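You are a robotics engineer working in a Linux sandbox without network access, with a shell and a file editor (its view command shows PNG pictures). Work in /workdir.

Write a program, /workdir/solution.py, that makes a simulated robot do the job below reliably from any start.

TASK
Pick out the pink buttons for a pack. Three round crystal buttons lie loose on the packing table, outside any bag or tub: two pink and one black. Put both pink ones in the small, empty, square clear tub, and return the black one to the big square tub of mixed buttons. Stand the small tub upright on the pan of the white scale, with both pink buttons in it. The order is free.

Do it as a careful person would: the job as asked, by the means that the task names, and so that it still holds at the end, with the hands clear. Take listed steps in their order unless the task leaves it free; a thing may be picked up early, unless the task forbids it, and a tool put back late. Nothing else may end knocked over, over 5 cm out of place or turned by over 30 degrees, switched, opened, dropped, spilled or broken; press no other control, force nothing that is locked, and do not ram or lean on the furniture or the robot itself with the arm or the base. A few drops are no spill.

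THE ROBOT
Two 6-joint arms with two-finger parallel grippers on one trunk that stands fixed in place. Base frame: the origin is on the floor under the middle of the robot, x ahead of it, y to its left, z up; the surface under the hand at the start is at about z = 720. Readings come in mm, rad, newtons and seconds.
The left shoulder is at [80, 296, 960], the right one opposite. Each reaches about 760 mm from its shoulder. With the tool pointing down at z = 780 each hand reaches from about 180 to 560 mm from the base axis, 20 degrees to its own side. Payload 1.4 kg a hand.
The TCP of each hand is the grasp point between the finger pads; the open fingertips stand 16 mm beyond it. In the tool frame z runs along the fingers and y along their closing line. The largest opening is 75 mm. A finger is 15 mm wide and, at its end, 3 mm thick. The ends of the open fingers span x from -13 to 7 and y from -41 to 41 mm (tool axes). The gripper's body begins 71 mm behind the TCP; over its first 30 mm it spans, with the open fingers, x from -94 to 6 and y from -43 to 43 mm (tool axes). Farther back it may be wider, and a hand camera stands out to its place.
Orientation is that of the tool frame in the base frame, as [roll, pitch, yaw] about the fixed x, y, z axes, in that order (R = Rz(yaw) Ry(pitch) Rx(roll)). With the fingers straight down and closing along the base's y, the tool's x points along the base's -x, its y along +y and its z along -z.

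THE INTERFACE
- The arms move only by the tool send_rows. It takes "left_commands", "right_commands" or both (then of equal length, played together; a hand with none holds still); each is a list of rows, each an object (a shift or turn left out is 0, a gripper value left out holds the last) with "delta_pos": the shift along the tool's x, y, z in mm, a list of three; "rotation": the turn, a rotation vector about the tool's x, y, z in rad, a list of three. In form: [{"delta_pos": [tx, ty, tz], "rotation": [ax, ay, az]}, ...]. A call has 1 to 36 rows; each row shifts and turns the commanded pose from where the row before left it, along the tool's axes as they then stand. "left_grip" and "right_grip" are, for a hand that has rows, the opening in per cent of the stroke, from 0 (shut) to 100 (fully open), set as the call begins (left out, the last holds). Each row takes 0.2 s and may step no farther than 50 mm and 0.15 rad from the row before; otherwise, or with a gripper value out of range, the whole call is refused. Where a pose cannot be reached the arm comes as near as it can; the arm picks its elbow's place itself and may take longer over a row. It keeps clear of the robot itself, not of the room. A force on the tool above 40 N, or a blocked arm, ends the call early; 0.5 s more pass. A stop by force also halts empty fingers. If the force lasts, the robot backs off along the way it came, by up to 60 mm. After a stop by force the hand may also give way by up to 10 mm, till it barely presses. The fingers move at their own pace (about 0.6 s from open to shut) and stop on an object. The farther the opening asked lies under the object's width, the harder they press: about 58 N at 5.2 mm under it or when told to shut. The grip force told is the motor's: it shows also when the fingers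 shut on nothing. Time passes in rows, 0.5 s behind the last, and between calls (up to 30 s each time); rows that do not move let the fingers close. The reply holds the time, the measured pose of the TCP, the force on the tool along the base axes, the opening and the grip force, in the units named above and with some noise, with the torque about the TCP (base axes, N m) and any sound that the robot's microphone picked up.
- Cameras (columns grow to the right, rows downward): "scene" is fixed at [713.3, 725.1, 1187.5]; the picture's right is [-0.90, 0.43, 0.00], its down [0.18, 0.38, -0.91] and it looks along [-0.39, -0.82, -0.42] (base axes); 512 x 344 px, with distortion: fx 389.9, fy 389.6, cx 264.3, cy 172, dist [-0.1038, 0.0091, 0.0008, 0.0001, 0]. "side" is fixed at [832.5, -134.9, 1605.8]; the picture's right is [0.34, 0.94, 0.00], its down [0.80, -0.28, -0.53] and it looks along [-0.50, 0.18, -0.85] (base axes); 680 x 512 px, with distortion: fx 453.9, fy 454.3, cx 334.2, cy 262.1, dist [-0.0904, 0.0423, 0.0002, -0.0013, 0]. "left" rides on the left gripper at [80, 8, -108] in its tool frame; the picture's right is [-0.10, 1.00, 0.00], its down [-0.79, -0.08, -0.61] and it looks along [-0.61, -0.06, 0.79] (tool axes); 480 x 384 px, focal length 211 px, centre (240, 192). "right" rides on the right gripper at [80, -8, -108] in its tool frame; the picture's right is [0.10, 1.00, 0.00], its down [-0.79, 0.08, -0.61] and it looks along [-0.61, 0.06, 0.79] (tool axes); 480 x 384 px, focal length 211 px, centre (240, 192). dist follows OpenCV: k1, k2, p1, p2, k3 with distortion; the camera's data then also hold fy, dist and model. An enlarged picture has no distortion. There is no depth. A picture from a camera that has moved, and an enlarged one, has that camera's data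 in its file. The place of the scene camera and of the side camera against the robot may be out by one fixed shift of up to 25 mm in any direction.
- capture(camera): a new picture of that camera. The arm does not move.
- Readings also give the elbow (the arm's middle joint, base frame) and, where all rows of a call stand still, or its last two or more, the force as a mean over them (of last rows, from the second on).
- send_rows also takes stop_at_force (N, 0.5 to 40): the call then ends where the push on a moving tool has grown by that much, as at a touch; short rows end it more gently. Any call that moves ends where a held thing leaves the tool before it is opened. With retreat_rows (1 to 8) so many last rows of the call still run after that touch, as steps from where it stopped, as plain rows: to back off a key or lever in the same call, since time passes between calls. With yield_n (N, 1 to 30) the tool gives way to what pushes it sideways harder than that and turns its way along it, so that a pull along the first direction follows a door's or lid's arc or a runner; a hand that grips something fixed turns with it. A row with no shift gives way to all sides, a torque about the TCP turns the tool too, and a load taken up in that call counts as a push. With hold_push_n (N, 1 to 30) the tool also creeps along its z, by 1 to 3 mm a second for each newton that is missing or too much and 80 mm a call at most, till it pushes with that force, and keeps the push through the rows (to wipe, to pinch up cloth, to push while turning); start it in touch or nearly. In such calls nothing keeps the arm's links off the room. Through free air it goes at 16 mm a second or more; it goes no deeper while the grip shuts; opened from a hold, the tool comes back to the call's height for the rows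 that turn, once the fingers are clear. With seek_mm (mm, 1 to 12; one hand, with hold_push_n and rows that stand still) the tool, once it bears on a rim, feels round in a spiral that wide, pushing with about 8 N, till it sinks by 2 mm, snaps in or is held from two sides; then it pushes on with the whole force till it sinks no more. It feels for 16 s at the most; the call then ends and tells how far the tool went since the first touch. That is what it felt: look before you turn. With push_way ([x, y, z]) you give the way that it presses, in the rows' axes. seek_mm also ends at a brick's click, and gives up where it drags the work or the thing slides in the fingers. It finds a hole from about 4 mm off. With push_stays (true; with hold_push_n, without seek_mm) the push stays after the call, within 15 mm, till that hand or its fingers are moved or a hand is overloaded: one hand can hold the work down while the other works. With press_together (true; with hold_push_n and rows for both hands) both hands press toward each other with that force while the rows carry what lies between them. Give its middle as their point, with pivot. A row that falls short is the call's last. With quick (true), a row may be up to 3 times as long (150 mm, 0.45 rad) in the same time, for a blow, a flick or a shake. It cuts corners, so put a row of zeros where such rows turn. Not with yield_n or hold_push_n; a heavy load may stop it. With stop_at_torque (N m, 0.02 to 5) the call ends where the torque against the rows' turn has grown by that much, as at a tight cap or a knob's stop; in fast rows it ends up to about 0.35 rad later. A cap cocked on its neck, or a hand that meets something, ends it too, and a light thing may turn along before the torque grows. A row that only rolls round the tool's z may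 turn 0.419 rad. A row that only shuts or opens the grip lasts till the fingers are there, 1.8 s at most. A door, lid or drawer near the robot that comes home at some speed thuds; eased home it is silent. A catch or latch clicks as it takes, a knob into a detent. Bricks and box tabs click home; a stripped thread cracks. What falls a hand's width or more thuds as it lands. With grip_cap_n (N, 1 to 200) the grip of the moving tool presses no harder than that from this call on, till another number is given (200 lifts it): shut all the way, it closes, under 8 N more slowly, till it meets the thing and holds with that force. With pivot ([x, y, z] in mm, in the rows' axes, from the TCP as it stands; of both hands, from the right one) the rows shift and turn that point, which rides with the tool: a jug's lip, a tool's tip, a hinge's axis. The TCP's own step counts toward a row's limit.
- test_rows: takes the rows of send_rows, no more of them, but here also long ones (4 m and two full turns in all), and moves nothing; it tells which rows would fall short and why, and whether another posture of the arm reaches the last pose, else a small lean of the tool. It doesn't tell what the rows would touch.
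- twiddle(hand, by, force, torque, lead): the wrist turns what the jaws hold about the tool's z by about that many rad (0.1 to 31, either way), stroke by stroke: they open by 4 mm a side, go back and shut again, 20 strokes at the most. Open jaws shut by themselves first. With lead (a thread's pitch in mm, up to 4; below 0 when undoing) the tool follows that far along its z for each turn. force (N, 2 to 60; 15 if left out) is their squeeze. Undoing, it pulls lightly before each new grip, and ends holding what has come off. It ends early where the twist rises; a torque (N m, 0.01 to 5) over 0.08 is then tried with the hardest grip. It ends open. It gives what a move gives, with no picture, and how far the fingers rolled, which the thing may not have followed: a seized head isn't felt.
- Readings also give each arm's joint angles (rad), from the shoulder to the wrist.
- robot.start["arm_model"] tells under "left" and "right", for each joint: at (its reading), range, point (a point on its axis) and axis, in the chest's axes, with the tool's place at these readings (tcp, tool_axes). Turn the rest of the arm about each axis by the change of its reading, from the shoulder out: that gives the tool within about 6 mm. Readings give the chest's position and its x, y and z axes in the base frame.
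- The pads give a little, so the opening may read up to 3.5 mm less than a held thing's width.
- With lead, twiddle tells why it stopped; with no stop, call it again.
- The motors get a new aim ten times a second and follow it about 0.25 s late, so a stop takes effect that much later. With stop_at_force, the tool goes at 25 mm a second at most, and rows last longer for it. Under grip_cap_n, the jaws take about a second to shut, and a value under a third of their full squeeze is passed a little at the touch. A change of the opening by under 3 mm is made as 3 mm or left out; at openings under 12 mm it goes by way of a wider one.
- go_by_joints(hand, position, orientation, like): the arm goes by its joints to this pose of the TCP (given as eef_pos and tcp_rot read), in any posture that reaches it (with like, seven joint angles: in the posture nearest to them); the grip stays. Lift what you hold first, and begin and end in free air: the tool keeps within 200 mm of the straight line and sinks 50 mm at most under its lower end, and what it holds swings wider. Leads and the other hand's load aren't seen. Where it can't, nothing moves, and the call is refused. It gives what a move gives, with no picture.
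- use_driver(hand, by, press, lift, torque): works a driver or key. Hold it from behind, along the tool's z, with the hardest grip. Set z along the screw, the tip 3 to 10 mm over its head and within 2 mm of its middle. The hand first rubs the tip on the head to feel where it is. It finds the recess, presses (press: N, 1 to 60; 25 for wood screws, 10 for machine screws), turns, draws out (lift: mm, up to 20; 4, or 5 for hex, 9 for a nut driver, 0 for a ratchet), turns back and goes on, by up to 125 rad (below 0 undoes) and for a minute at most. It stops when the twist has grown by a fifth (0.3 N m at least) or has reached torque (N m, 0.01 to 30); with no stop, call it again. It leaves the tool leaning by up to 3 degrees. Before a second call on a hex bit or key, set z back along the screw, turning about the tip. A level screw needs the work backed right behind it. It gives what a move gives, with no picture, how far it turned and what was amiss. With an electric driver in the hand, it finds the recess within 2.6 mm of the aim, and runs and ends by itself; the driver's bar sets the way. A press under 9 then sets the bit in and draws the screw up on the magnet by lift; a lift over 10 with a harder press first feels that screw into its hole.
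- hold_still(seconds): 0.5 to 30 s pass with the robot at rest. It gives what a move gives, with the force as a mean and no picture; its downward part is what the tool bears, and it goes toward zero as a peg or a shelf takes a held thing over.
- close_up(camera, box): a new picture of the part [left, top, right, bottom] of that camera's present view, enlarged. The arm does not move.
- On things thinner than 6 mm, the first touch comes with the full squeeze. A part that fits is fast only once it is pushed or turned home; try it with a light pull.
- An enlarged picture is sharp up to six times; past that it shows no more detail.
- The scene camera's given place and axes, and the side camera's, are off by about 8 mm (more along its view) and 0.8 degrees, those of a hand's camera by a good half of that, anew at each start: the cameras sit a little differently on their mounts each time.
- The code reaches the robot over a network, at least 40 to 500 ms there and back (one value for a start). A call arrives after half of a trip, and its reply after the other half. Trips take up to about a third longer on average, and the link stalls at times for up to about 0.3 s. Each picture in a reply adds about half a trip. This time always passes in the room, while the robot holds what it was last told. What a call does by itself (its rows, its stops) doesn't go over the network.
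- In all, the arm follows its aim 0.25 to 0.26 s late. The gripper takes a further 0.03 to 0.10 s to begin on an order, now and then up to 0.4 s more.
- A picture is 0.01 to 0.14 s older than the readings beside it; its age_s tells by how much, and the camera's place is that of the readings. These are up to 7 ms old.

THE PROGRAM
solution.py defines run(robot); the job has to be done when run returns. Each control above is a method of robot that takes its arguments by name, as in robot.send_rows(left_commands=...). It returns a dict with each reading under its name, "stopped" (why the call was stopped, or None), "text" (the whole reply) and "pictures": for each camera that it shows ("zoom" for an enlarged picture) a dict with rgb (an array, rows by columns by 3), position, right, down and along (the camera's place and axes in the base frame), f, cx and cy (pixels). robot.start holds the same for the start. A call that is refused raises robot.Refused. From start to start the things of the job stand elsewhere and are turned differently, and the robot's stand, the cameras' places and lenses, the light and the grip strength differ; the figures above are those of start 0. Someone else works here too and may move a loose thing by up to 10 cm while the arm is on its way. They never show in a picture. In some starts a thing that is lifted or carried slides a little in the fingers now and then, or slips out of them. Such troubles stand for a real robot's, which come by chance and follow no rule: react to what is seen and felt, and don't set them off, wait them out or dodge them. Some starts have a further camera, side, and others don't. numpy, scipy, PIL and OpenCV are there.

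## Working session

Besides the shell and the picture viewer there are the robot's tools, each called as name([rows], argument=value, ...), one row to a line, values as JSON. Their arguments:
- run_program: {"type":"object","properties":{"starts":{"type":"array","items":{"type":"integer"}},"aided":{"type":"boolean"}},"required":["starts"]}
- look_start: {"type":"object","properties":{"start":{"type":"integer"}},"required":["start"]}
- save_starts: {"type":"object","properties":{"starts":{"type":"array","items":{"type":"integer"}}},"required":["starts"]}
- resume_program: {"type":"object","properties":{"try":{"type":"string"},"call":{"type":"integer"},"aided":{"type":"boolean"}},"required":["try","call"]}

Start 0 reads:
time_s: 0.0
left_eef_pos: [315.7, 237.1, 979.4]
left_tcp_rot: [3.137, 0.0, 3.14]
left_force: [-0.1, -0.4, 0.0]
left_ft_torque: [0.0, 0.04, 0.01]
left_width: 74.9
left_finger_force: 0.1
left_joint angles: [0.209, 0.131, 0.0, 1.689, 1.323, 1.576, 0.208]
left_elbow: [112.9, 289.0, 1222.1]
right_eef_pos: [256.8, -90.9, 1018.8]
right_tcp_rot: [-3.129, -0.005, -3.136]
right_force: [-0.5, 0.2, 0.7]
right_ft_torque: [0.01, -0.02, -0.03]
right_width: 74.9
right_finger_force: 0.1
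right_joint angles: [0.719, 0.202, 0.0, 1.449, 1.503, 1.578, 0.714]
right_elbow: [114.9, -252.0, 1219.0]
chest position: [-0.1, -0.1, 959.9]
chest axes: [[1.0, -0.0002, 0.0], [0.0002, 1.0, 0.0], [0.0, 0.0, 1.0]]
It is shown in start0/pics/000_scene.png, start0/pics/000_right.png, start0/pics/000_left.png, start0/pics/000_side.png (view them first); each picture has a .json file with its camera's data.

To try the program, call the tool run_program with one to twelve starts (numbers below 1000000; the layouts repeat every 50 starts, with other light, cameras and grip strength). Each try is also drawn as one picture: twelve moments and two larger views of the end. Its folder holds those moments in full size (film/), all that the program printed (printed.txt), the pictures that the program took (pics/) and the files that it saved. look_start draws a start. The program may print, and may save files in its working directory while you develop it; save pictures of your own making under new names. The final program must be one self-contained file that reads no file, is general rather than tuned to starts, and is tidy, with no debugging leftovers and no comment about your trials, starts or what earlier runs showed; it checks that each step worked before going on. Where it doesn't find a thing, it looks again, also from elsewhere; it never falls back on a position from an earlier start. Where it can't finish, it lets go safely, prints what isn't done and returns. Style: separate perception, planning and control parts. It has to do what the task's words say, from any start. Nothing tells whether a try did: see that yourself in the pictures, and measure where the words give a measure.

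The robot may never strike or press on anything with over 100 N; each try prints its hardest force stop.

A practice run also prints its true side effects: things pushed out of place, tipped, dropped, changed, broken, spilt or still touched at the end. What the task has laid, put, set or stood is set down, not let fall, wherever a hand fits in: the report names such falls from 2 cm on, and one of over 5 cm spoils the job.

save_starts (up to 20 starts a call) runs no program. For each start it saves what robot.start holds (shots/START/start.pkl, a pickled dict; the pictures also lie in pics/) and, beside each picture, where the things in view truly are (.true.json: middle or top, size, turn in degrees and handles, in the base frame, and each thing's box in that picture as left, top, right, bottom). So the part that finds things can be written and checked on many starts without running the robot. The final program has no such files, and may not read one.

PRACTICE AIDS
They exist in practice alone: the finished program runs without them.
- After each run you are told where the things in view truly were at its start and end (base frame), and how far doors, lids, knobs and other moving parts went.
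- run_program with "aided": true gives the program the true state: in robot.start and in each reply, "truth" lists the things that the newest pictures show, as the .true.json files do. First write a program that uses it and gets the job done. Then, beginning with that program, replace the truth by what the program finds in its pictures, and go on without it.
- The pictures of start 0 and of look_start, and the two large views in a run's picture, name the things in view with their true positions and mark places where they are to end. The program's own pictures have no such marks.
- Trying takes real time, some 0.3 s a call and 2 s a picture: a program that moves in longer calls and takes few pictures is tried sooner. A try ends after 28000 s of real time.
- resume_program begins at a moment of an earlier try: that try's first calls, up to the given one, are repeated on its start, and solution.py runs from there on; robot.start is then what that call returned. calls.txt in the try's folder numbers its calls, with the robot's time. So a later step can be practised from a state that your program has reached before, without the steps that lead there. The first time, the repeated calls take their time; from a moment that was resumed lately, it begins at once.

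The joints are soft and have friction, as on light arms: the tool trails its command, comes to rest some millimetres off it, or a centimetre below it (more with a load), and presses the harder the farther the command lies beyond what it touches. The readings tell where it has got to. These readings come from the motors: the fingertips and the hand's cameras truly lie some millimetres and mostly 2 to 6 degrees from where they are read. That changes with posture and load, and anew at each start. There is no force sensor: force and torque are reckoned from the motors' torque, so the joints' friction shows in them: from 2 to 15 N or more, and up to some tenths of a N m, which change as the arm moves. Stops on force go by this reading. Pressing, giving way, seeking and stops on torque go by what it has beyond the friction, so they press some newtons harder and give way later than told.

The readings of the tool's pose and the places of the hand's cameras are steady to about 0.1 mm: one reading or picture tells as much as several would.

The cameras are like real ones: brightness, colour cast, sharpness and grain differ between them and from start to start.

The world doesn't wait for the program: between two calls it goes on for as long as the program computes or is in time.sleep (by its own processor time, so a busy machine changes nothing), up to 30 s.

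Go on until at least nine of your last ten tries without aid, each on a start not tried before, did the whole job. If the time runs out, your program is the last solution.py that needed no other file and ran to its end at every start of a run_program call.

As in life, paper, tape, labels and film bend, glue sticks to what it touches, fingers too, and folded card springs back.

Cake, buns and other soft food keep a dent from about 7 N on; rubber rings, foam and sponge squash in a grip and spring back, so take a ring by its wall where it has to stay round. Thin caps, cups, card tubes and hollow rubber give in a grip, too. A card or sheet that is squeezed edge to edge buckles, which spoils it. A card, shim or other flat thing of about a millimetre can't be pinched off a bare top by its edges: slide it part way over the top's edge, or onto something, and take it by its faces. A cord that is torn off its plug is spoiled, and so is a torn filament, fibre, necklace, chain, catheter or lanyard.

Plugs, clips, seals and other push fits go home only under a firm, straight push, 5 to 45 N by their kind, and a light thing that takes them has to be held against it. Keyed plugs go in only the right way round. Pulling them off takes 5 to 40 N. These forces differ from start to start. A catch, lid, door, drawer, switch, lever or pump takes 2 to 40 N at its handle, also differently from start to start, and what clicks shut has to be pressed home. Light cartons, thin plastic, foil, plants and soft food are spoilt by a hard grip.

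```bash
cd /workdir; ls -laR . | head -50; cat start0/pics/*.json; nproc; free -g; python3 -V
```

```text
.:
total 16
drwxr-xr-x  4 agent agent 4096 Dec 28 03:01 .
drwxr-xr-x 22 root  root  4096 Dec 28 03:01 ..
drwxr-xr-x  2 agent agent 4096 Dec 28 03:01 pics
drwxr-xr-x  3 agent agent 4096 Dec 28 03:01 start0

./pics:
total 8
drwxr-xr-x 2 agent agent 4096 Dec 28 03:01 .
drwxr-xr-x 4 agent agent 4096 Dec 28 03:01 ..

./start0:
total 12
drwxr-xr-x 3 agent agent 4096 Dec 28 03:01 .
drwxr-xr-x 4 agent agent 4096 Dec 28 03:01 ..
drwxr-xr-x 2 agent agent 4096 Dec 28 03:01 pics

./start0/pics:
total 1308
drwxr-xr-x 2 agent agent   4096 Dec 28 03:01 .
drwxr-xr-x 3 agent agent   4096 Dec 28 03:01 ..
-rw-r--r-- 1 agent agent    196 Jan  1  1970 000_left.json
-rw-r--r-- 1 agent agent 235791 Jan  1  1970 000_left.png
-rw-r--r-- 1 agent agent    195 Jan  1  1970 000_right.json
-rw-r--r-- 1 agent agent 293722 Jan  1  1970 000_right.png
-rw-r--r-- 1 agent agent    273 Jan  1  1970 000_scene.json
-rw-r--r-- 1 agent agent 246607 Jan  1  1970 000_scene.png
-rw-r--r-- 1 agent agent    275 Jan  1  1970 000_side.json
-rw-r--r-- 1 agent agent 532064 Jan  1  1970 000_side.png
{"position": [235.7, 244.9, 1086.5], "right": [0.0993, 0.9951, 0.0051], "down": [0.7868, -0.0817, 0.6119], "along": [0.6092, -0.0567, -0.791], "f": 211.2, "cx": 240.0, "cy": 192.0, "age_s": 0.095}{"position": [177.6, -97.2, 1127.6], "right": [-0.1029, 0.9946, -0.012], "down": [0.7897, 0.0891, 0.6071], "along": [0.6048, 0.053, -0.7946], "f": 211.2, "cx": 240.0, "cy": 192.0, "age_s": 0.077}{"position": [713.3, 725.1, 1187.5], "right": [-0.9015, 0.4327, 0.0], "down": [0.1833, 0.3819, -0.9058], "along": [-0.392, -0.8166, -0.4236], "f": 389.9, "cx": 264.3, "cy": 172.0, "fy": 389.6, "dist": [-0.1038, 0.0091, 0.0008, 0.0001, 0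], "model": "radial", "age_s": 0.075}{"position": [832.5, -134.9, 1605.8], "right": [0.3351, 0.9422, 0.0], "down": [0.7968, -0.2834, -0.5337], "along": [-0.5028, 0.1788, -0.8457], "f": 453.9, "cx": 334.2, "cy": 262.1, "fy": 454.3, "dist": [-0.0904, 0.0423, 0.0002, -0.0013, 0], "model": "radial", "age_s": 0.082}2
               total        used        free      shared  buff/cache   available
Mem:               3           0           3           0           0           3
Swap:              0           0           0
Python 3.13.15
```

View /workdir/start0/pics/000_scene.png

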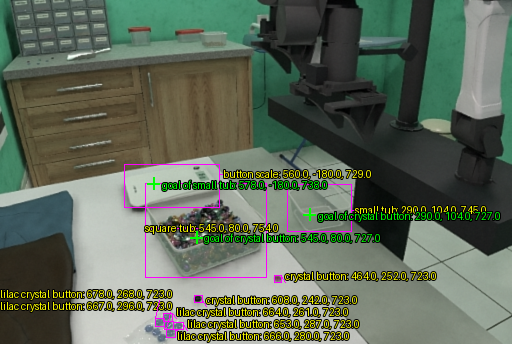

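View /workdir/start0/pics/000_side.png

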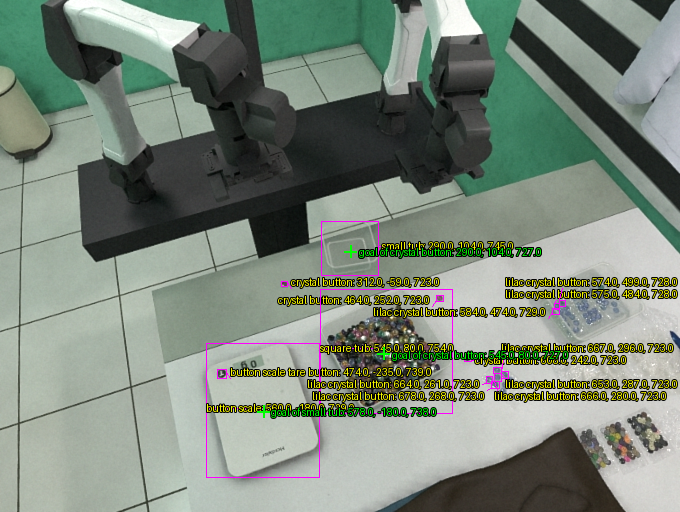

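View /workdir/start0/pics/000_left.png

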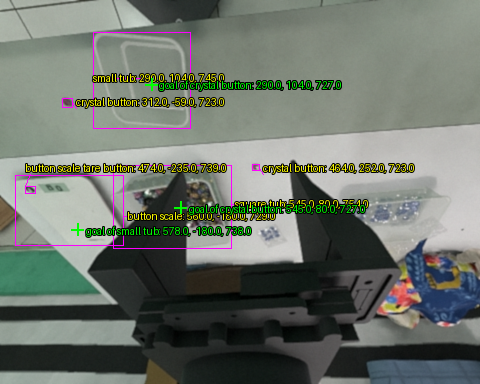

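View /workdir/start0/pics/000_right.png

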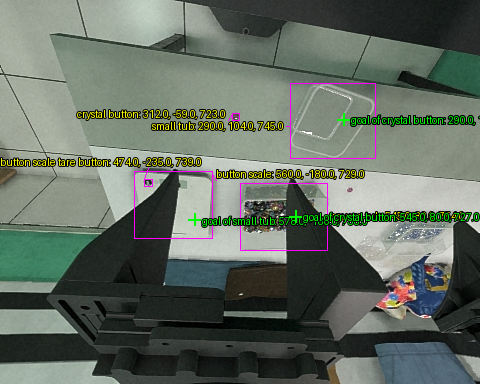

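save_starts(starts=[0,1,2,3,4,5,6,7,8,9,10,11,12,13,14,15,16,17,18,19])

```text
shots/0: start.pkl, pics/000_scene.true.json, pics/000_right.true.json, pics/000_left.true.json, pics/000_side.true.json
shots/1: start.pkl, pics/000_scene.true.json, pics/000_right.true.json, pics/000_left.true.json, pics/000_side.true.json
shots/2: start.pkl, pics/000_scene.true.json, pics/000_right.true.json, pics/000_left.true.json, pics/000_side.true.json
shots/3: start.pkl, pics/000_scene.true.json, pics/000_right.true.json, pics/000_left.true.json, pics/000_side.true.json
shots/4: start.pkl, pics/000_scene.true.json, pics/000_right.true.json, pics/000_left.true.json, pics/000_side.true.json
shots/5: start.pkl, pics/000_scene.true.json, pics/000_right.true.json, pics/000_left.true.json, pics/000_side.true.json
shots/6: start.pkl, pics/000_scene.true.json, pics/000_right.true.json, pics/000_left.true.json, pics/000_side.true.json
shots/7: start.pkl, pics/000_scene.true.json, pics/000_right.true.json, pics/000_left.true.json, pics/000_side.true.json
shots/8: start.pkl, pics/000_scene.true.json, pics/000_right.true.json, pics/000_left.true.json, pics/000_side.true.json
shots/9: start.pkl, pics/000_scene.true.json, pics/000_right.true.json, pics/000_left.true.json, pics/000_side.true.json
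shots/10: start.pkl, pics/000_scene.true.json, pics/000_right.true.json, pics/000_left.true.json, pics/000_side.true.json
shots/11: start.pkl, pics/000_scene.true.json, pics/000_right.true.json, pics/000_left.true.json, pics/000_side.true.json
shots/12: start.pkl, pics/000_scene.true.json, pics/000_right.true.json, pics/000_left.true.json, pics/000_side.true.json
shots/13: start.pkl, pics/000_scene.true.json, pics/000_right.true.json, pics/000_left.true.json, pics/000_side.true.json
shots/14: start.pkl, pics/000_scene.true.json, pics/000_right.true.json, pics/000_left.true.json, pics/000_side.true.json
shots/15: start.pkl, pics/000_scene.true.json, pics/000_right.true.json, pics/000_left.true.json, pics/000_side.true.json
shots/16: start.pkl, pics/000_scene.true.json, pics/000_right.true.json, pics/000_left.true.json, pics/000_side.true.json
shots/17: start.pkl, pics/000_scene.true.json, pics/000_right.true.json, pics/000_left.true.json, pics/000_side.true.json
shots/18: start.pkl, pics/000_scene.true.json, pics/000_right.true.json, pics/000_left.true.json, pics/000_side.true.json
shots/19: start.pkl, pics/000_scene.true.json, pics/000_right.true.json, pics/000_left.true.json, pics/000_side.true.json
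```

```bash
cd /workdir; ls shots shots/0 shots/0/pics; cat shots/0/pics/*side.true.json; pip list 2>/dev/null
```

```text
shots:
0
1
10
11
12
13
14
15
16
17
18
19
2
3
4
5
6
7
8
9

shots/0:
pics
start.pkl

shots/0/pics:
000_left.json
000_left.png
000_left.true.json
000_right.json
000_right.png
000_right.true.json
000_scene.json
000_scene.png
000_scene.true.json
000_side.json
000_side.png
000_side.true.json
{"time_s": 0.0, "things": [{"name": "crystal button", "centre": [464.0, 252.0, 723.0], "size": [14.0, 14.0, 5.0], "yaw": -145.0, "tilt": 0, "foot_top_z": [720.0, 725.0], "box": [436, 295, 443, 301]}, {"name": "small tub", "centre": [290.0, 104.0, 745.0], "size": [110.0, 110.0, 50.0], "yaw": -99.0, "tilt": 0, "foot_top_z": [720.0, 770.0], "box": [321, 221, 378, 275]}, {"name": "crystal button", "centre": [312.0, -59.0, 723.0], "size": [14.0, 14.0, 5.0], "yaw": -150.0, "tilt": 0, "foot_top_z": [720.0, 725.0], "box": [281, 281, 287, 286]}, {"name": "button scale pan", "top": [578.0, -180.0, 738.0], "size": [146.0, 140.0], "yaw": -90.0}, {"name": "crystal button", "centre": [608.0, 242.0, 723.0], "size": [14.0, 14.0, 5.0], "yaw": 158.0, "tilt": 0, "foot_top_z": [720.0, 725.0], "box": [464, 354, 471, 361]}, {"name": "square tub", "centre": [545.0, 80.0, 754.0], "size": [183.0, 195.0, 68.0], "yaw": 7.0, "tilt": 0, "foot_top_z": [720.0, 788.0], "box": [320, 289, 452, 413]}, {"name": "button scale tare button", "centre": [474.0, -235.0, 739.0], "handles": [[474.0, -235.0, 741.0]], "moves": "slides", "axis": [0.0, 0.0, -1.0], "now": -0.0, "shut_open": [0.0, 2.0], "box": [217, 369, 226, 378]}, {"name": "lilac crystal button", "centre": [653.0, 287.0, 723.0], "size": [14.0, 14.0, 5.0], "yaw": -6.0, "tilt": 2, "foot_top_z": [720.0, 726.0], "box": [493, 367, 501, 373]}, {"name":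 "button scale", "centre": [560.0, -180.0, 729.0], "size": [170.0, 220.0, 18.0], "yaw": -90.0, "tilt": 0, "foot_top_z": [720.0, 738.0], "box": [206, 343, 319, 477]}, {"name": "lilac crystal button", "centre": [664.0, 261.0, 723.0], "size": [14.0, 14.0, 5.0], "yaw": 26.0, "tilt": 2, "foot_top_z": [720.0, 726.0], "box": [486, 376, 492, 383]}, {"name": "lilac crystal button", "centre": [666.0, 280.0, 723.0], "size": [14.0, 14.0, 5.0], "yaw": 4.0, "tilt": 0, "foot_top_z": [720.0, 726.0], "box": [494, 373, 501, 381]}, {"name": "lilac crystal button", "centre": [584.0, 474.0, 729.0], "size": [14.0, 14.0, 5.0], "yaw": 42.0, "tilt": 12, "foot_top_z": [725.0, 733.0], "box": [552, 308, 559, 314]}, {"name": "lilac crystal button", "centre": [575.0, 484.0, 728.0], "size": [14.0, 14.0, 5.0], "yaw": 84.0, "tilt": 2, "foot_top_z": [725.0, 731.0], "box": [554, 303, 559, 309]}, {"name": "lilac crystal button", "centre": [667.0, 296.0, 723.0], "size": [14.0, 14.0, 5.0], "yaw": -76.0, "tilt": 0, "foot_top_z": [720.0, 726.0], "box": [501, 371, 508, 378]}, {"name": "lilac crystal button", "centre": [678.0, 268.0, 723.0], "size": [14.0, 14.0, 5.0], "yaw": 86.0, "tilt": 0, "foot_top_z": [720.0, 726.0], "box": [491, 381, 499, 388]}, {"name": "lilac crystal button", "centre": [574.0, 499.0, 728.0], "size": [14.0, 14.0, 5.0], "yaw": 55.0, "tilt": 8, "foot_top_z": [724.0, 732.0], "box": [559, 300, 565, 306]}]}
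```

save_starts(starts=[20,21,22,23,24,25,26,27,28,29,30,31,32,33,34,35,36,37,38,39])

```text
shots/20: start.pkl, pics/000_scene.true.json, pics/000_right.true.json, pics/000_left.true.json, pics/000_side.true.json
shots/21: start.pkl, pics/000_scene.true.json, pics/000_right.true.json, pics/000_left.true.json, pics/000_side.true.json
shots/22: start.pkl, pics/000_scene.true.json, pics/000_right.true.json, pics/000_left.true.json, pics/000_side.true.json
shots/23: start.pkl, pics/000_scene.true.json, pics/000_right.true.json, pics/000_left.true.json, pics/000_side.true.json
shots/24: start.pkl, pics/000_scene.true.json, pics/000_right.true.json, pics/000_left.true.json, pics/000_side.true.json
shots/25: start.pkl, pics/000_scene.true.json, pics/000_right.true.json, pics/000_left.true.json, pics/000_side.true.json
shots/26: start.pkl, pics/000_scene.true.json, pics/000_right.true.json, pics/000_left.true.json, pics/000_side.true.json
shots/27: start.pkl, pics/000_scene.true.json, pics/000_right.true.json, pics/000_left.true.json, pics/000_side.true.json
shots/28: start.pkl, pics/000_scene.true.json, pics/000_right.true.json, pics/000_left.true.json, pics/000_side.true.json
shots/29: start.pkl, pics/000_scene.true.json, pics/000_right.true.json, pics/000_left.true.json, pics/000_side.true.json
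shots/30: start.pkl, pics/000_scene.true.json, pics/000_right.true.json, pics/000_left.true.json, pics/000_side.true.json
shots/31: start.pkl, pics/000_scene.true.json, pics/000_right.true.json, pics/000_left.true.json, pics/000_side.true.json
shots/32: start.pkl, pics/000_scene.true.json, pics/000_right.true.json, pics/000_left.true.json, pics/000_side.true.json
shots/33: start.pkl, pics/000_scene.true.json, pics/000_right.true.json, pics/000_left.true.json, pics/000_side.true.json
shots/34: start.pkl, pics/000_scene.true.json, pics/000_right.true.json, pics/000_left.true.json, pics/000_side.true.json
shots/35: start.pkl, pics/000_scene.true.json, pics/000_right.true.json, pics/000_left.true.json, pics/000_side.true.json
shots/36: start.pkl, pics/000_scene.true.json, pics/000_right.true.json, pics/000_left.true.json, pics/000_side.true.json
shots/37: start.pkl, pics/000_scene.true.json, pics/000_right.true.json, pics/000_left.true.json, pics/000_side.true.json
shots/38: start.pkl, pics/000_scene.true.json, pics/000_right.true.json, pics/000_left.true.json, pics/000_side.true.json
shots/39: start.pkl, pics/000_scene.true.json, pics/000_right.true.json, pics/000_left.true.json, pics/000_side.true.json
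```

```bash
cd /workdir; python3 - <<'E'
import pickle, json, glob, numpy as np
d=pickle.load(open('shots/0/start.pkl','rb'))
for k,v in d.items():
    if k=='pictures':
        for c,p in v.items(): print(c,{a:(b if a!='rgb' else b.shape) for a,b in p.items()})
    else: print(k,v)
import cv2, scipy; print(cv2.__version__, scipy.__version__, np.__version__)
E
python3 -c "import torch" ; python3 -c "import sklearn"; python3 -c "import matplotlib"; python3 -c "import numba"; which gcc g++ cc
```

```text
stopped None
text time_s: 0.0
left_eef_pos: [315.7, 237.1, 979.4]
left_tcp_rot: [3.137, 0.0, 3.14]
left_force: [-0.1, -0.4, 0.0]
left_ft_torque: [0.0, 0.04, 0.01]
left_width: 74.9
left_finger_force: 0.1
left_joint angles: [0.209, 0.131, 0.0, 1.689, 1.323, 1.576, 0.208]
left_elbow: [112.9, 289.0, 1222.1]
right_eef_pos: [256.8, -90.9, 1018.8]
right_tcp_rot: [-3.129, -0.005, -3.136]
right_force: [-0.5, 0.2, 0.7]
right_ft_torque: [0.01, -0.02, -0.03]
right_width: 74.9
right_finger_force: 0.1
right_joint angles: [0.719, 0.202, 0.0, 1.449, 1.503, 1.578, 0.714]
right_elbow: [114.9, -252.0, 1219.0]
chest position: [-0.1, -0.1, 959.9]
chest axes: [[1.0, -0.0002, 0.0], [0.0002, 1.0, 0.0], [0.0, 0.0, 1.0]]
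time_s 0.0
left_eef_pos [315.7, 237.1, 979.4]
left_tcp_rot [3.137, 0.0, 3.14]
left_force [-0.1, -0.4, 0.0]
left_ft_torque [0.0, 0.04, 0.01]
left_width 74.9
left_finger_force 0.1
left_joint angles [0.209, 0.131, 0.0, 1.689, 1.323, 1.576, 0.208]
left_elbow [112.9, 289.0, 1222.1]
right_eef_pos [256.8, -90.9, 1018.8]
right_tcp_rot [-3.129, -0.005, -3.136]
right_force [-0.5, 0.2, 0.7]
right_ft_torque [0.01, -0.02, -0.03]
right_width 74.9
right_finger_force 0.1
right_joint angles [0.719, 0.202, 0.0, 1.449, 1.503, 1.578, 0.714]
right_elbow [114.9, -252.0, 1219.0]
chest position [-0.1, -0.1, 959.9]
chest axes [[1.0, -0.0002, 0.0], [0.0002, 1.0, 0.0], [0.0, 0.0, 1.0]]
scene {'position': array([ 713.3,  725.1, 1187.5]), 'right': array([-0.9015,  0.4327,  0.    ]), 'down': array([ 0.1833,  0.3819, -0.9058]), 'along': array([-0.392 , -0.8166, -0.4236]), 'f': 389.9, 'cx': 264.3, 'cy': 172.0, 'fy': 389.6, 'dist': array([-1.038e-01,  9.100e-03,  8.000e-04,  1.000e-04,  0.000e+00]), 'model': 'radial', 'age_s': 0.075, 'rgb': (344, 512, 3)}
right {'position': array([ 177.6,  -97.2, 1127.6]), 'right': array([-0.1029,  0.9946, -0.012 ]), 'down': array([0.7897, 0.0891, 0.6071]), 'along': array([ 0.6048,  0.053 , -0.7946]), 'f': 211.2, 'cx': 240.0, 'cy': 192.0, 'age_s': 0.077, 'rgb': (384, 480, 3)}
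left {'position': array([ 235.7,  244.9, 1086.5]), 'right': array([0.0993, 0.9951, 0.0051]), 'down': array([ 0.7868, -0.0817,  0.6119]), 'along': array([ 0.6092, -0.0567, -0.791 ]), 'f': 211.2, 'cx': 240.0, 'cy': 192.0, 'age_s': 0.095, 'rgb': (384, 480, 3)}
side {'position': array([ 832.5, -134.9, 1605.8]), 'right': array([0.3351, 0.9422, 0.    ]), 'down': array([ 0.7968, -0.2834, -0.5337]), 'along': array([-0.5028,  0.1788, -0.8457]), 'f': 453.9, 'cx': 334.2, 'cy': 262.1, 'fy': 454.3, 'dist': array([-0.0904,  0.0423,  0.0002, -0.0013,  0.    ]), 'model': 'radial', 'age_s': 0.082, 'rgb': (512, 680, 3)}
arm_model {'left': {'at': [0.21031, 0.13003, 0.0, 1.68948, 1.32279, 1.57673, 0.20822], 'range': [[-2.58309, 3.01942], [-1.53589, 2.05949], [0.0, 0.0], [0.03491, 3.05433], [-1.53589, 1.53589], [0.03491, 3.10669], [-2.05949, 2.05949]], 'point': [[60.0, 300.0, -40.9], [79.6, 295.8, 0.0], [79.6, 295.8, 0.0], [113.0, 288.7, 261.8], [359.7, 236.0, 259.6], [398.3, 227.8, 185.6], [359.7, 236.2, 150.3]], 'axis': [[0.0, 0.0, -1.0], [0.2088, 0.978, 0.0], [0.0, 0.0, 0.0], [0.2088, 0.978, 0.0], [0.2088, 0.978, 0.0], [0.978, -0.2088, -0.0007], [-0.0006, -0.006, 1.0]], 'slides': [False, False, False, False, False, False, False], 'tcp': [315.8, 237.1, 19.3], 'tool_axes': [[-1.0, 0.0021, -0.0006], [0.0021, 1.0, 0.006], [0.0006, 0.006, -1.0]]}, 'right': {'at': [0.71925, 0.20211, 0.0, 1.44845, 1.5022, 1.5769, 0.71419], 'range': [[-2.58309, 3.01942], [-1.53589, 2.05949], [0.0, 0.0], [0.03491, 3.05433], [-1.53589, 1.53589], [0.03491, 3.10669], [-2.05949, 2.05949]], 'point': [[60.0, -300.0, -40.9], [75.0, -286.8, 0.0], [75.0, -286.8, 0.0], [114.9, -251.9, 258.6], [302.2, -87.8, 298.9], [331.3, -62.4, 224.5], [301.5, -88.8, 189.6]], 'axis': [[0.0, 0.0, 1.0], [-0.6588, 0.7523, 0.0], [0.0, 0.0, 0.0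], [-0.6588, 0.7523, 0.0], [-0.6588, 0.7523, 0.0], [-0.7523, -0.6588, 0.0112], [-0.0044, -0.012, -0.9999]], 'slides': [False, False, False, False, False, False, False], 'tcp': [256.9, -90.6, 58.8], 'tool_axes': [[-1.0, -0.0051, 0.0044], [-0.0051, 0.9999, -0.012], [-0.0044, -0.012, -0.9999]]}}
4.12.0 1.16.1 2.3.5Traceback (most recent call last):
  File "<string>", line 1, in <module>
    import torch
ModuleNotFoundError: No module named 'torch'
Traceback (most recent call last):
  File "<string>", line 1, in <module>
    import sklearn
ModuleNotFoundError: No module named 'sklearn'
Traceback (most recent call last):
  File "<string>", line 1, in <module>
    import matplotlib
ModuleNotFoundError: No module named 'matplotlib'
Traceback (most recent call last):
  File "<string>", line 1, in <module>
    import numba
ModuleNotFoundError: No module named 'numba'
which: no gcc in (/usr/local/sbin:/usr/local/bin:/usr/sbin:/usr/bin:/sbin:/bin)
which: no g++ in (/usr/local/sbin:/usr/local/bin:/usr/sbin:/usr/bin:/sbin:/bin)
which: no cc in (/usr/local/sbin:/usr/local/bin:/usr/sbin:/usr/bin:/sbin:/bin)
```

```bash
cd /workdir; cat > truth.py <<'E'
import json, glob, pickle, numpy as np
def things(s):
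    T={}
    for f in glob.glob(f'shots/{s}/pics/*.true.json'):
        for t in json.load(open(f))['things']:
            c=tuple(t.get('centre',t.get('top')))
            T[(t['name'],c)]=t
    return list(T.values())
def start(s): return pickle.load(open(f'shots/{s}/start.pkl','rb'))
E
python3 - <<'E'
from truth import *
names=set()
for s in range(40):
    T=things(s); d=start(s)
    o=f"{s:2d} {'S' if 'side' in d['pictures'] else '-'} "
    for n in ['small tub','square tub','button scale','crystal button']:
        for t in T:
            if t['name']==n:
                c=t['centre']; o+=f"{n[:2]}({c[0]:.0f},{c[1]:.0f}"+(f",{t['yaw']:.0f}" if n!='crystal button' else '')+") "
                if n=='small tub': o+=f"z{t['foot_top_z'][0]:.0f} "
    print(o)
    for t in T: names.add((t['name'],tuple(t.get('size',()))))
print(sorted(names))
E
```

```text
 0 S sm(290,104,-99) z720 sq(545,80,7) bu(560,-180,-90) cr(464,252) cr(312,-59) cr(608,242) 
 1 S sm(221,141,34) z720 sq(495,94,83) bu(460,-130,-90) cr(466,227) cr(232,19) cr(569,281) 
 2 S sm(273,132,-147) z720 sq(613,64,-178) bu(510,-180,-90) cr(390,339) cr(403,-29) cr(567,340) 
 3 S sm(263,38,163) z720 sq(591,-6,16) bu(510,-230,-90) cr(502,237) cr(263,-75) cr(419,118) 
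 4 S sm(353,32,96) z720 sq(566,27,-90) bu(510,-180,-90) cr(547,155) cr(277,-163) cr(477,176) 
 5 S sm(327,192,7) z720 sq(637,116,21) bu(560,-130,-90) cr(382,366) cr(423,-164) cr(512,308) 
 6 S sm(347,8,88) z720 sq(586,35,-49) bu(510,-230,-90) cr(552,314) cr(251,-211) cr(416,241) 
 7 S sm(405,3,-42) z720 sq(618,66,-176) bu(510,-230,-90) cr(572,230) cr(321,-116) cr(425,135) cr(523,484) cr(524,499) cr(522,560) 
 8 S sm(363,148,25) z720 sq(614,45,-3) bu(510,-180,-90) cr(371,253) cr(213,-19) cr(488,216) 
 9 S sm(208,172,-91) z720 sq(528,58,-75) bu(460,-180,-90) cr(352,204) cr(366,-8) cr(409,212) 
10 S sm(232,158,147) z720 sq(601,90,-83) bu(510,-130,-90) cr(388,259) cr(225,3) cr(677,261) 
11 S sm(358,-57,51) z720 sq(586,39,-90) cr(574,341) cr(360,-208) cr(614,190) 
12 S sm(314,42,109) z720 sq(649,65,18) bu(560,-180,-90) cr(488,411) cr(326,-148) cr(535,337) 
13 S sm(286,121,-88) z720 sq(650,37,96) bu(560,-180,-90) cr(576,174) cr(453,19) cr(513,201) 
14 S sm(247,-1,-114) z720 sq(570,-47,26) bu(510,-280,-90) cr(509,241) cr(375,-161) cr(558,196) 
15 S sm(249,158,-14) z720 sq(512,88,94) bu(510,-130,-90) cr(408,319) cr(349,39) cr(550,227) 
16 S sm(346,131,13) z720 sq(612,-8,-6) bu(510,-230,-90) cr(562,323) cr(332,-49) cr(505,266) cr(523,484) 
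17 S sm(372,99,45) z720 sq(567,96,90) bu(510,-180,-90) cr(400,269) cr(343,-35) cr(549,349) 
18 S sm(234,89,-101) z720 sq(631,104,-91) bu(510,-180,-90) cr(518,318) cr(240,-73) cr(492,166) cr(523,534) cr(524,549) cr(522,610) 
19 S sm(342,-53,140) z720 sq(566,-65,-9) bu(610,-280,-90) cr(662,286) cr(337,-182) cr(552,100) cr(623,434) cr(624,449) cr(622,510) 
20 S sm(264,42,-81) z720 sq(507,43,11) bu(460,-180,-90) cr(401,367) cr(297,-118) cr(389,253) 
21 S sm(242,206,53) z720 sq(522,139,102) bu(460,-130,-90) cr(343,332) cr(225,-97) cr(484,359) 
22 S sm(499,-18,-99) z720 sq(713,-13,-102) bu(610,-280,-90) cr(673,273) cr(322,-126) cr(590,232) cr(623,434) 
23 S sm(377,177,3) z720 sq(572,124,-79) bu(510,-130,-90) cr(439,325) cr(404,38) cr(483,348) 
24 S sm(273,28,-95) z720 sq(591,5,-78) bu(560,-230,-90) cr(500,210) cr(274,-187) cr(575,164) 
25 S sm(379,34,-161) z720 sq(586,52,-178) bu(510,-180,-90) cr(350,252) cr(285,-172) cr(674,201) 
26 S sm(361,127,172) z720 sq(574,4,-23) bu(510,-280,-90) cr(550,222) cr(241,-281) cr(590,247) cr(522,510) cr(524,449) cr(523,434) cr(538,451) 
27 S sm(388,142,26) z720 sq(633,155,-90) bu(560,-130,-90) cr(512,199) cr(277,-18) cr(449,241) 
28 S sm(226,59,90) z720 sq(506,7,10) bu(460,-230,-90) cr(506,266) cr(264,-237) cr(344,141) 
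29 S sm(317,133,94) z720 sq(558,52,61) cr(564,280) cr(380,-109) cr(494,305) 
30 S sm(327,96,124) z720 sq(562,57,-102) bu(460,-180,-90) cr(279,277) cr(309,-127) cr(349,233) 
31 S sm(335,170,-164) z720 sq(625,64,-162) bu(510,-180,-90) cr(479,157) cr(347,-89) cr(510,355) 
32 S sm(279,71,-48) z720 sq(589,87,-91) bu(460,-180,-90) cr(295,205) cr(176,-103) cr(398,215) 
33 S sm(217,163,-106) z720 sq(550,69,-7) bu(460,-180,-90) cr(524,200) cr(201,-122) cr(579,223) 
34 S sm(293,131,136) z720 sq(565,42,-77) bu(460,-180,-90) cr(296,348) cr(373,-40) cr(540,199) 
35 S sm(377,116,-161) z720 sq(661,30,76) bu(560,-180,-90) cr(607,247) cr(489,-4) cr(525,329) cr(573,534) cr(588,551) cr(591,534) 
36 S sm(328,79,43) z720 sq(656,69,168) bu(560,-180,-90) cr(501,304) cr(407,-60) cr(679,216) 
37 S sm(355,50,24) z720 sq(650,-58,166) bu(610,-280,-90) cr(488,171) cr(298,-147) cr(650,138) cr(623,434) cr(624,449) cr(622,510) 
38 S sm(304,104,-178) z720 sq(517,133,-174) bu(560,-130,-90) cr(474,387) cr(415,-14) cr(589,370) 
39 S sm(255,146,165) z720 sq(492,81,-100) bu(510,-180,-90) cr(443,353) cr(308,-22) cr(583,348) 
[('button scale', (170.0, 220.0, 18.0)), ('button scale pan', (146.0, 140.0)), ('button scale tare button', ()), ('crystal button', (14.0, 14.0, 5.0)), ('hanging shirt', ()), ('lilac crystal button', (14.0, 14.0, 5.0)), ('narrow zip bag of blue and lilac buttons', ()), ('narrow zip bag of blue buttons', ()), ('narrow zip bag of eight lilac buttons', ()), ('narrow zip bag of lilac buttons and one blue', ()), ('narrow zip bag of lilac buttons and one teal', ()), ('narrow zip bag of seven lilac buttons', ()), ('oblong tub', (185.0, 129.0, 50.0)), ('small tub', (110.0, 110.0, 50.0)), ('small zip bag', ()), ('square tub', (183.0, 195.0, 68.0))]
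```

```bash
cd /workdir; mkdir -p v; python3 - <<'E'
from truth import *
import cv2
for cam in ['scene']:
  for b in range(2):
    ims=[start(s)['pictures'][cam]['rgb'] for s in range(b*12,b*12+12)]
    print([i.shape for i in ims])
    ims=[cv2.resize(i,(512,344)) for i in ims]
    g=np.vstack([np.hstack(ims[i*3:i*3+3]) for i in range(4)])
    cv2.imwrite(f'v/{cam}{b}.png',g[:,:,::-1])
E
```

```text
[(344, 512, 3), (344, 512, 3), (344, 512, 3), (344, 512, 3), (344, 512, 3), (344, 512, 3), (344, 512, 3), (344, 512, 3), (344, 512, 3), (344, 512, 3), (344, 512, 3), (344, 512, 3)]
[(344, 512, 3), (344, 512, 3), (344, 512, 3), (344, 512, 3), (344, 512, 3), (344, 512, 3), (344, 512, 3), (344, 512, 3), (344, 512, 3), (344, 512, 3), (344, 512, 3), (344, 512, 3)]
```

View /workdir/v/scene0.png

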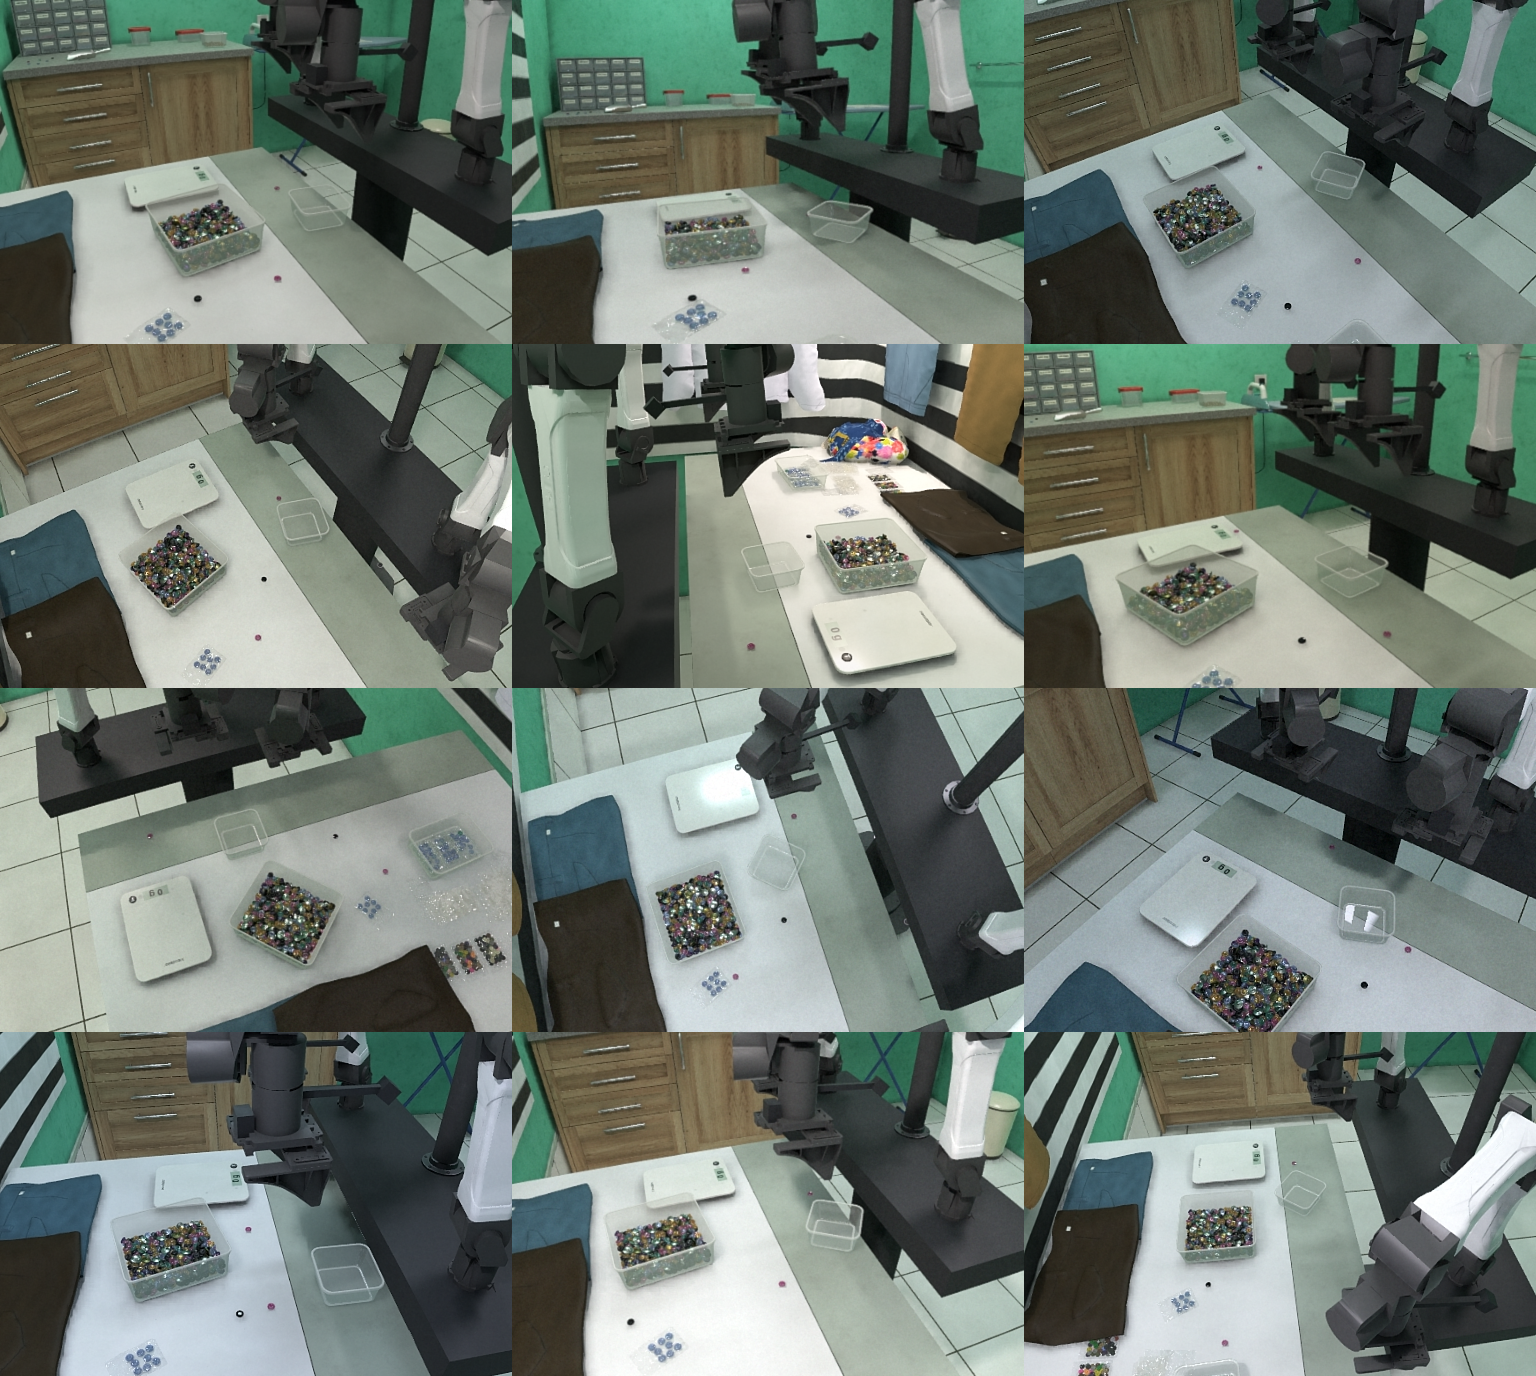

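```bash
cd /workdir; python3 - <<'E'
from truth import *
import cv2
for cam in ['side']:
  for b in range(1):
    ims=[start(s)['pictures'][cam]['rgb'] for s in [0,1,7,11,19,26]]
    g=np.vstack([np.hstack(ims[i*2:i*2+2]) for i in range(3)])
    cv2.imwrite(f'v/{cam}{b}.png',g[:,:,::-1])
for s in range(0,40,3):
    d=start(s)
    print(s,d['pictures']['scene']['position'],d['pictures']['scene']['along'],d['pictures']['scene']['f'],d['pictures']['side']['position'],d['pictures']['side']['f'],d['pictures']['left']['f'],d['left_eef_pos'],d['right_eef_pos'],d['chest position'])
E
```

```text
0 [ 713.3  725.1 1187.5] [-0.392  -0.8166 -0.4236] 389.9 [ 832.5 -134.9 1605.8] 453.9 211.2 [315.7, 237.1, 979.4] [256.8, -90.9, 1018.8] [-0.1, -0.1, 959.9]
3 [ 661.8  529.1 1649.4] [-0.2825 -0.509  -0.8131] 434.1 [ 202.6 -761.2 1203.6] 635.2 211.2 [255.9, 471.0, 978.0] [263.6, -71.8, 979.5] [-0.1, -0.1, 960.0]
6 [ 885.8 -115.7 1580.8] [-0.4732  0.1721 -0.864 ] 395.6 [ 481.7 -551.2 1519.6] 489.9 211.2 [311.3, 121.2, 980.5] [267.5, -68.6, 1021.9] [0.1, -0.0, 960.1]
9 [ 423.4  667.5 1338.9] [-0.1067 -0.7879 -0.6065] 434.1 [ 351.8 -791.7 1102.4] 620.4 211.2 [315.7, 235.3, 1018.5] [266.9, -51.5, 979.1] [-0.2, -0.1, 960.0]
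12 [ 872.8  759.  1343.4] [-0.5279 -0.6568 -0.5385] 409.9 [ 593.5 -956.9 1509.6] 635.2 211.2 [231.0, 495.3, 1012.2] [319.4, -97.4, 979.6] [0.1, -0.1, 960.0]
15 [ 751.2  460.3 1653.9] [-0.3971 -0.4203 -0.8159] 428.8 [ 200.2  311.8 1807.8] 635.2 211.2 [207.5, 517.1, 978.8] [271.0, -23.1, 979.9] [0.0, 0.0, 959.8]
18 [ 676.6  656.6 1572.1] [-0.2965 -0.5876 -0.7528] 414.8 [ 731.3 -373.7 1568.9] 519.7 211.2 [230.3, 495.1, 1011.5] [269.3, -42.7, 979.2] [0.0, 0.0, 960.0]
21 [ 819.6  509.2 1402.2] [-0.5284 -0.4897 -0.6936] 391.6 [ 278.9 -620.7 1347. ] 585.3 211.2 [318.1, 296.3, 979.0] [270.8, 17.7, 979.7] [-0.1, -0.1, 959.9]
24 [ 920.1  546.1 1493.7] [-0.5046 -0.5737 -0.6451] 434.1 [ 309.3 -646.8 1491.7] 635.2 211.2 [262.6, 465.7, 1014.1] [312.4, -114.7, 979.6] [-0.0, -0.1, 959.9]
27 [ 866.5  383.2 1453.8] [-0.5122 -0.4565 -0.7275] 411.0 [  75.   631.9 1230.5] 614.8 211.2 [320.2, 230.5, 979.3] [265.3, -65.1, 979.3] [0.0, -0.1, 959.9]
30 [ 757.2  562.1 1359. ] [-0.464  -0.6593 -0.5915] 434.1 [  -2.6  604.2 1344.8] 542.1 211.2 [290.2, 163.3, 1023.1] [267.6, -58.3, 979.7] [0.0, -0.1, 959.9]
33 [ 545.8  658.9 1339.1] [-0.2923 -0.7113 -0.6392] 409.1 [ 350.8 -702.9 1341.9] 586.3 211.2 [309.4, 243.9, 979.6] [270.1, -44.4, 980.1] [0.1, -0.1, 960.2]
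36 [ 525.9  680.1 1609.8] [-0.1208 -0.6129 -0.7809] 434.1 [-153.7  739.9 1208.9] 635.2 211.2 [238.1, 495.1, 1015.9] [264.1, -72.5, 979.3] [-0.1, -0.1, 960.1]
39 [ 605.3 -723.4 1189.4] [-0.3039  0.8527 -0.4249] 369.2 [-354.7  440.9 1339.4] 635.2 211.2 [336.2, 295.3, 979.1] [271.7, -4.9, 980.6] [-0.1, 0.2, 960.0]
```

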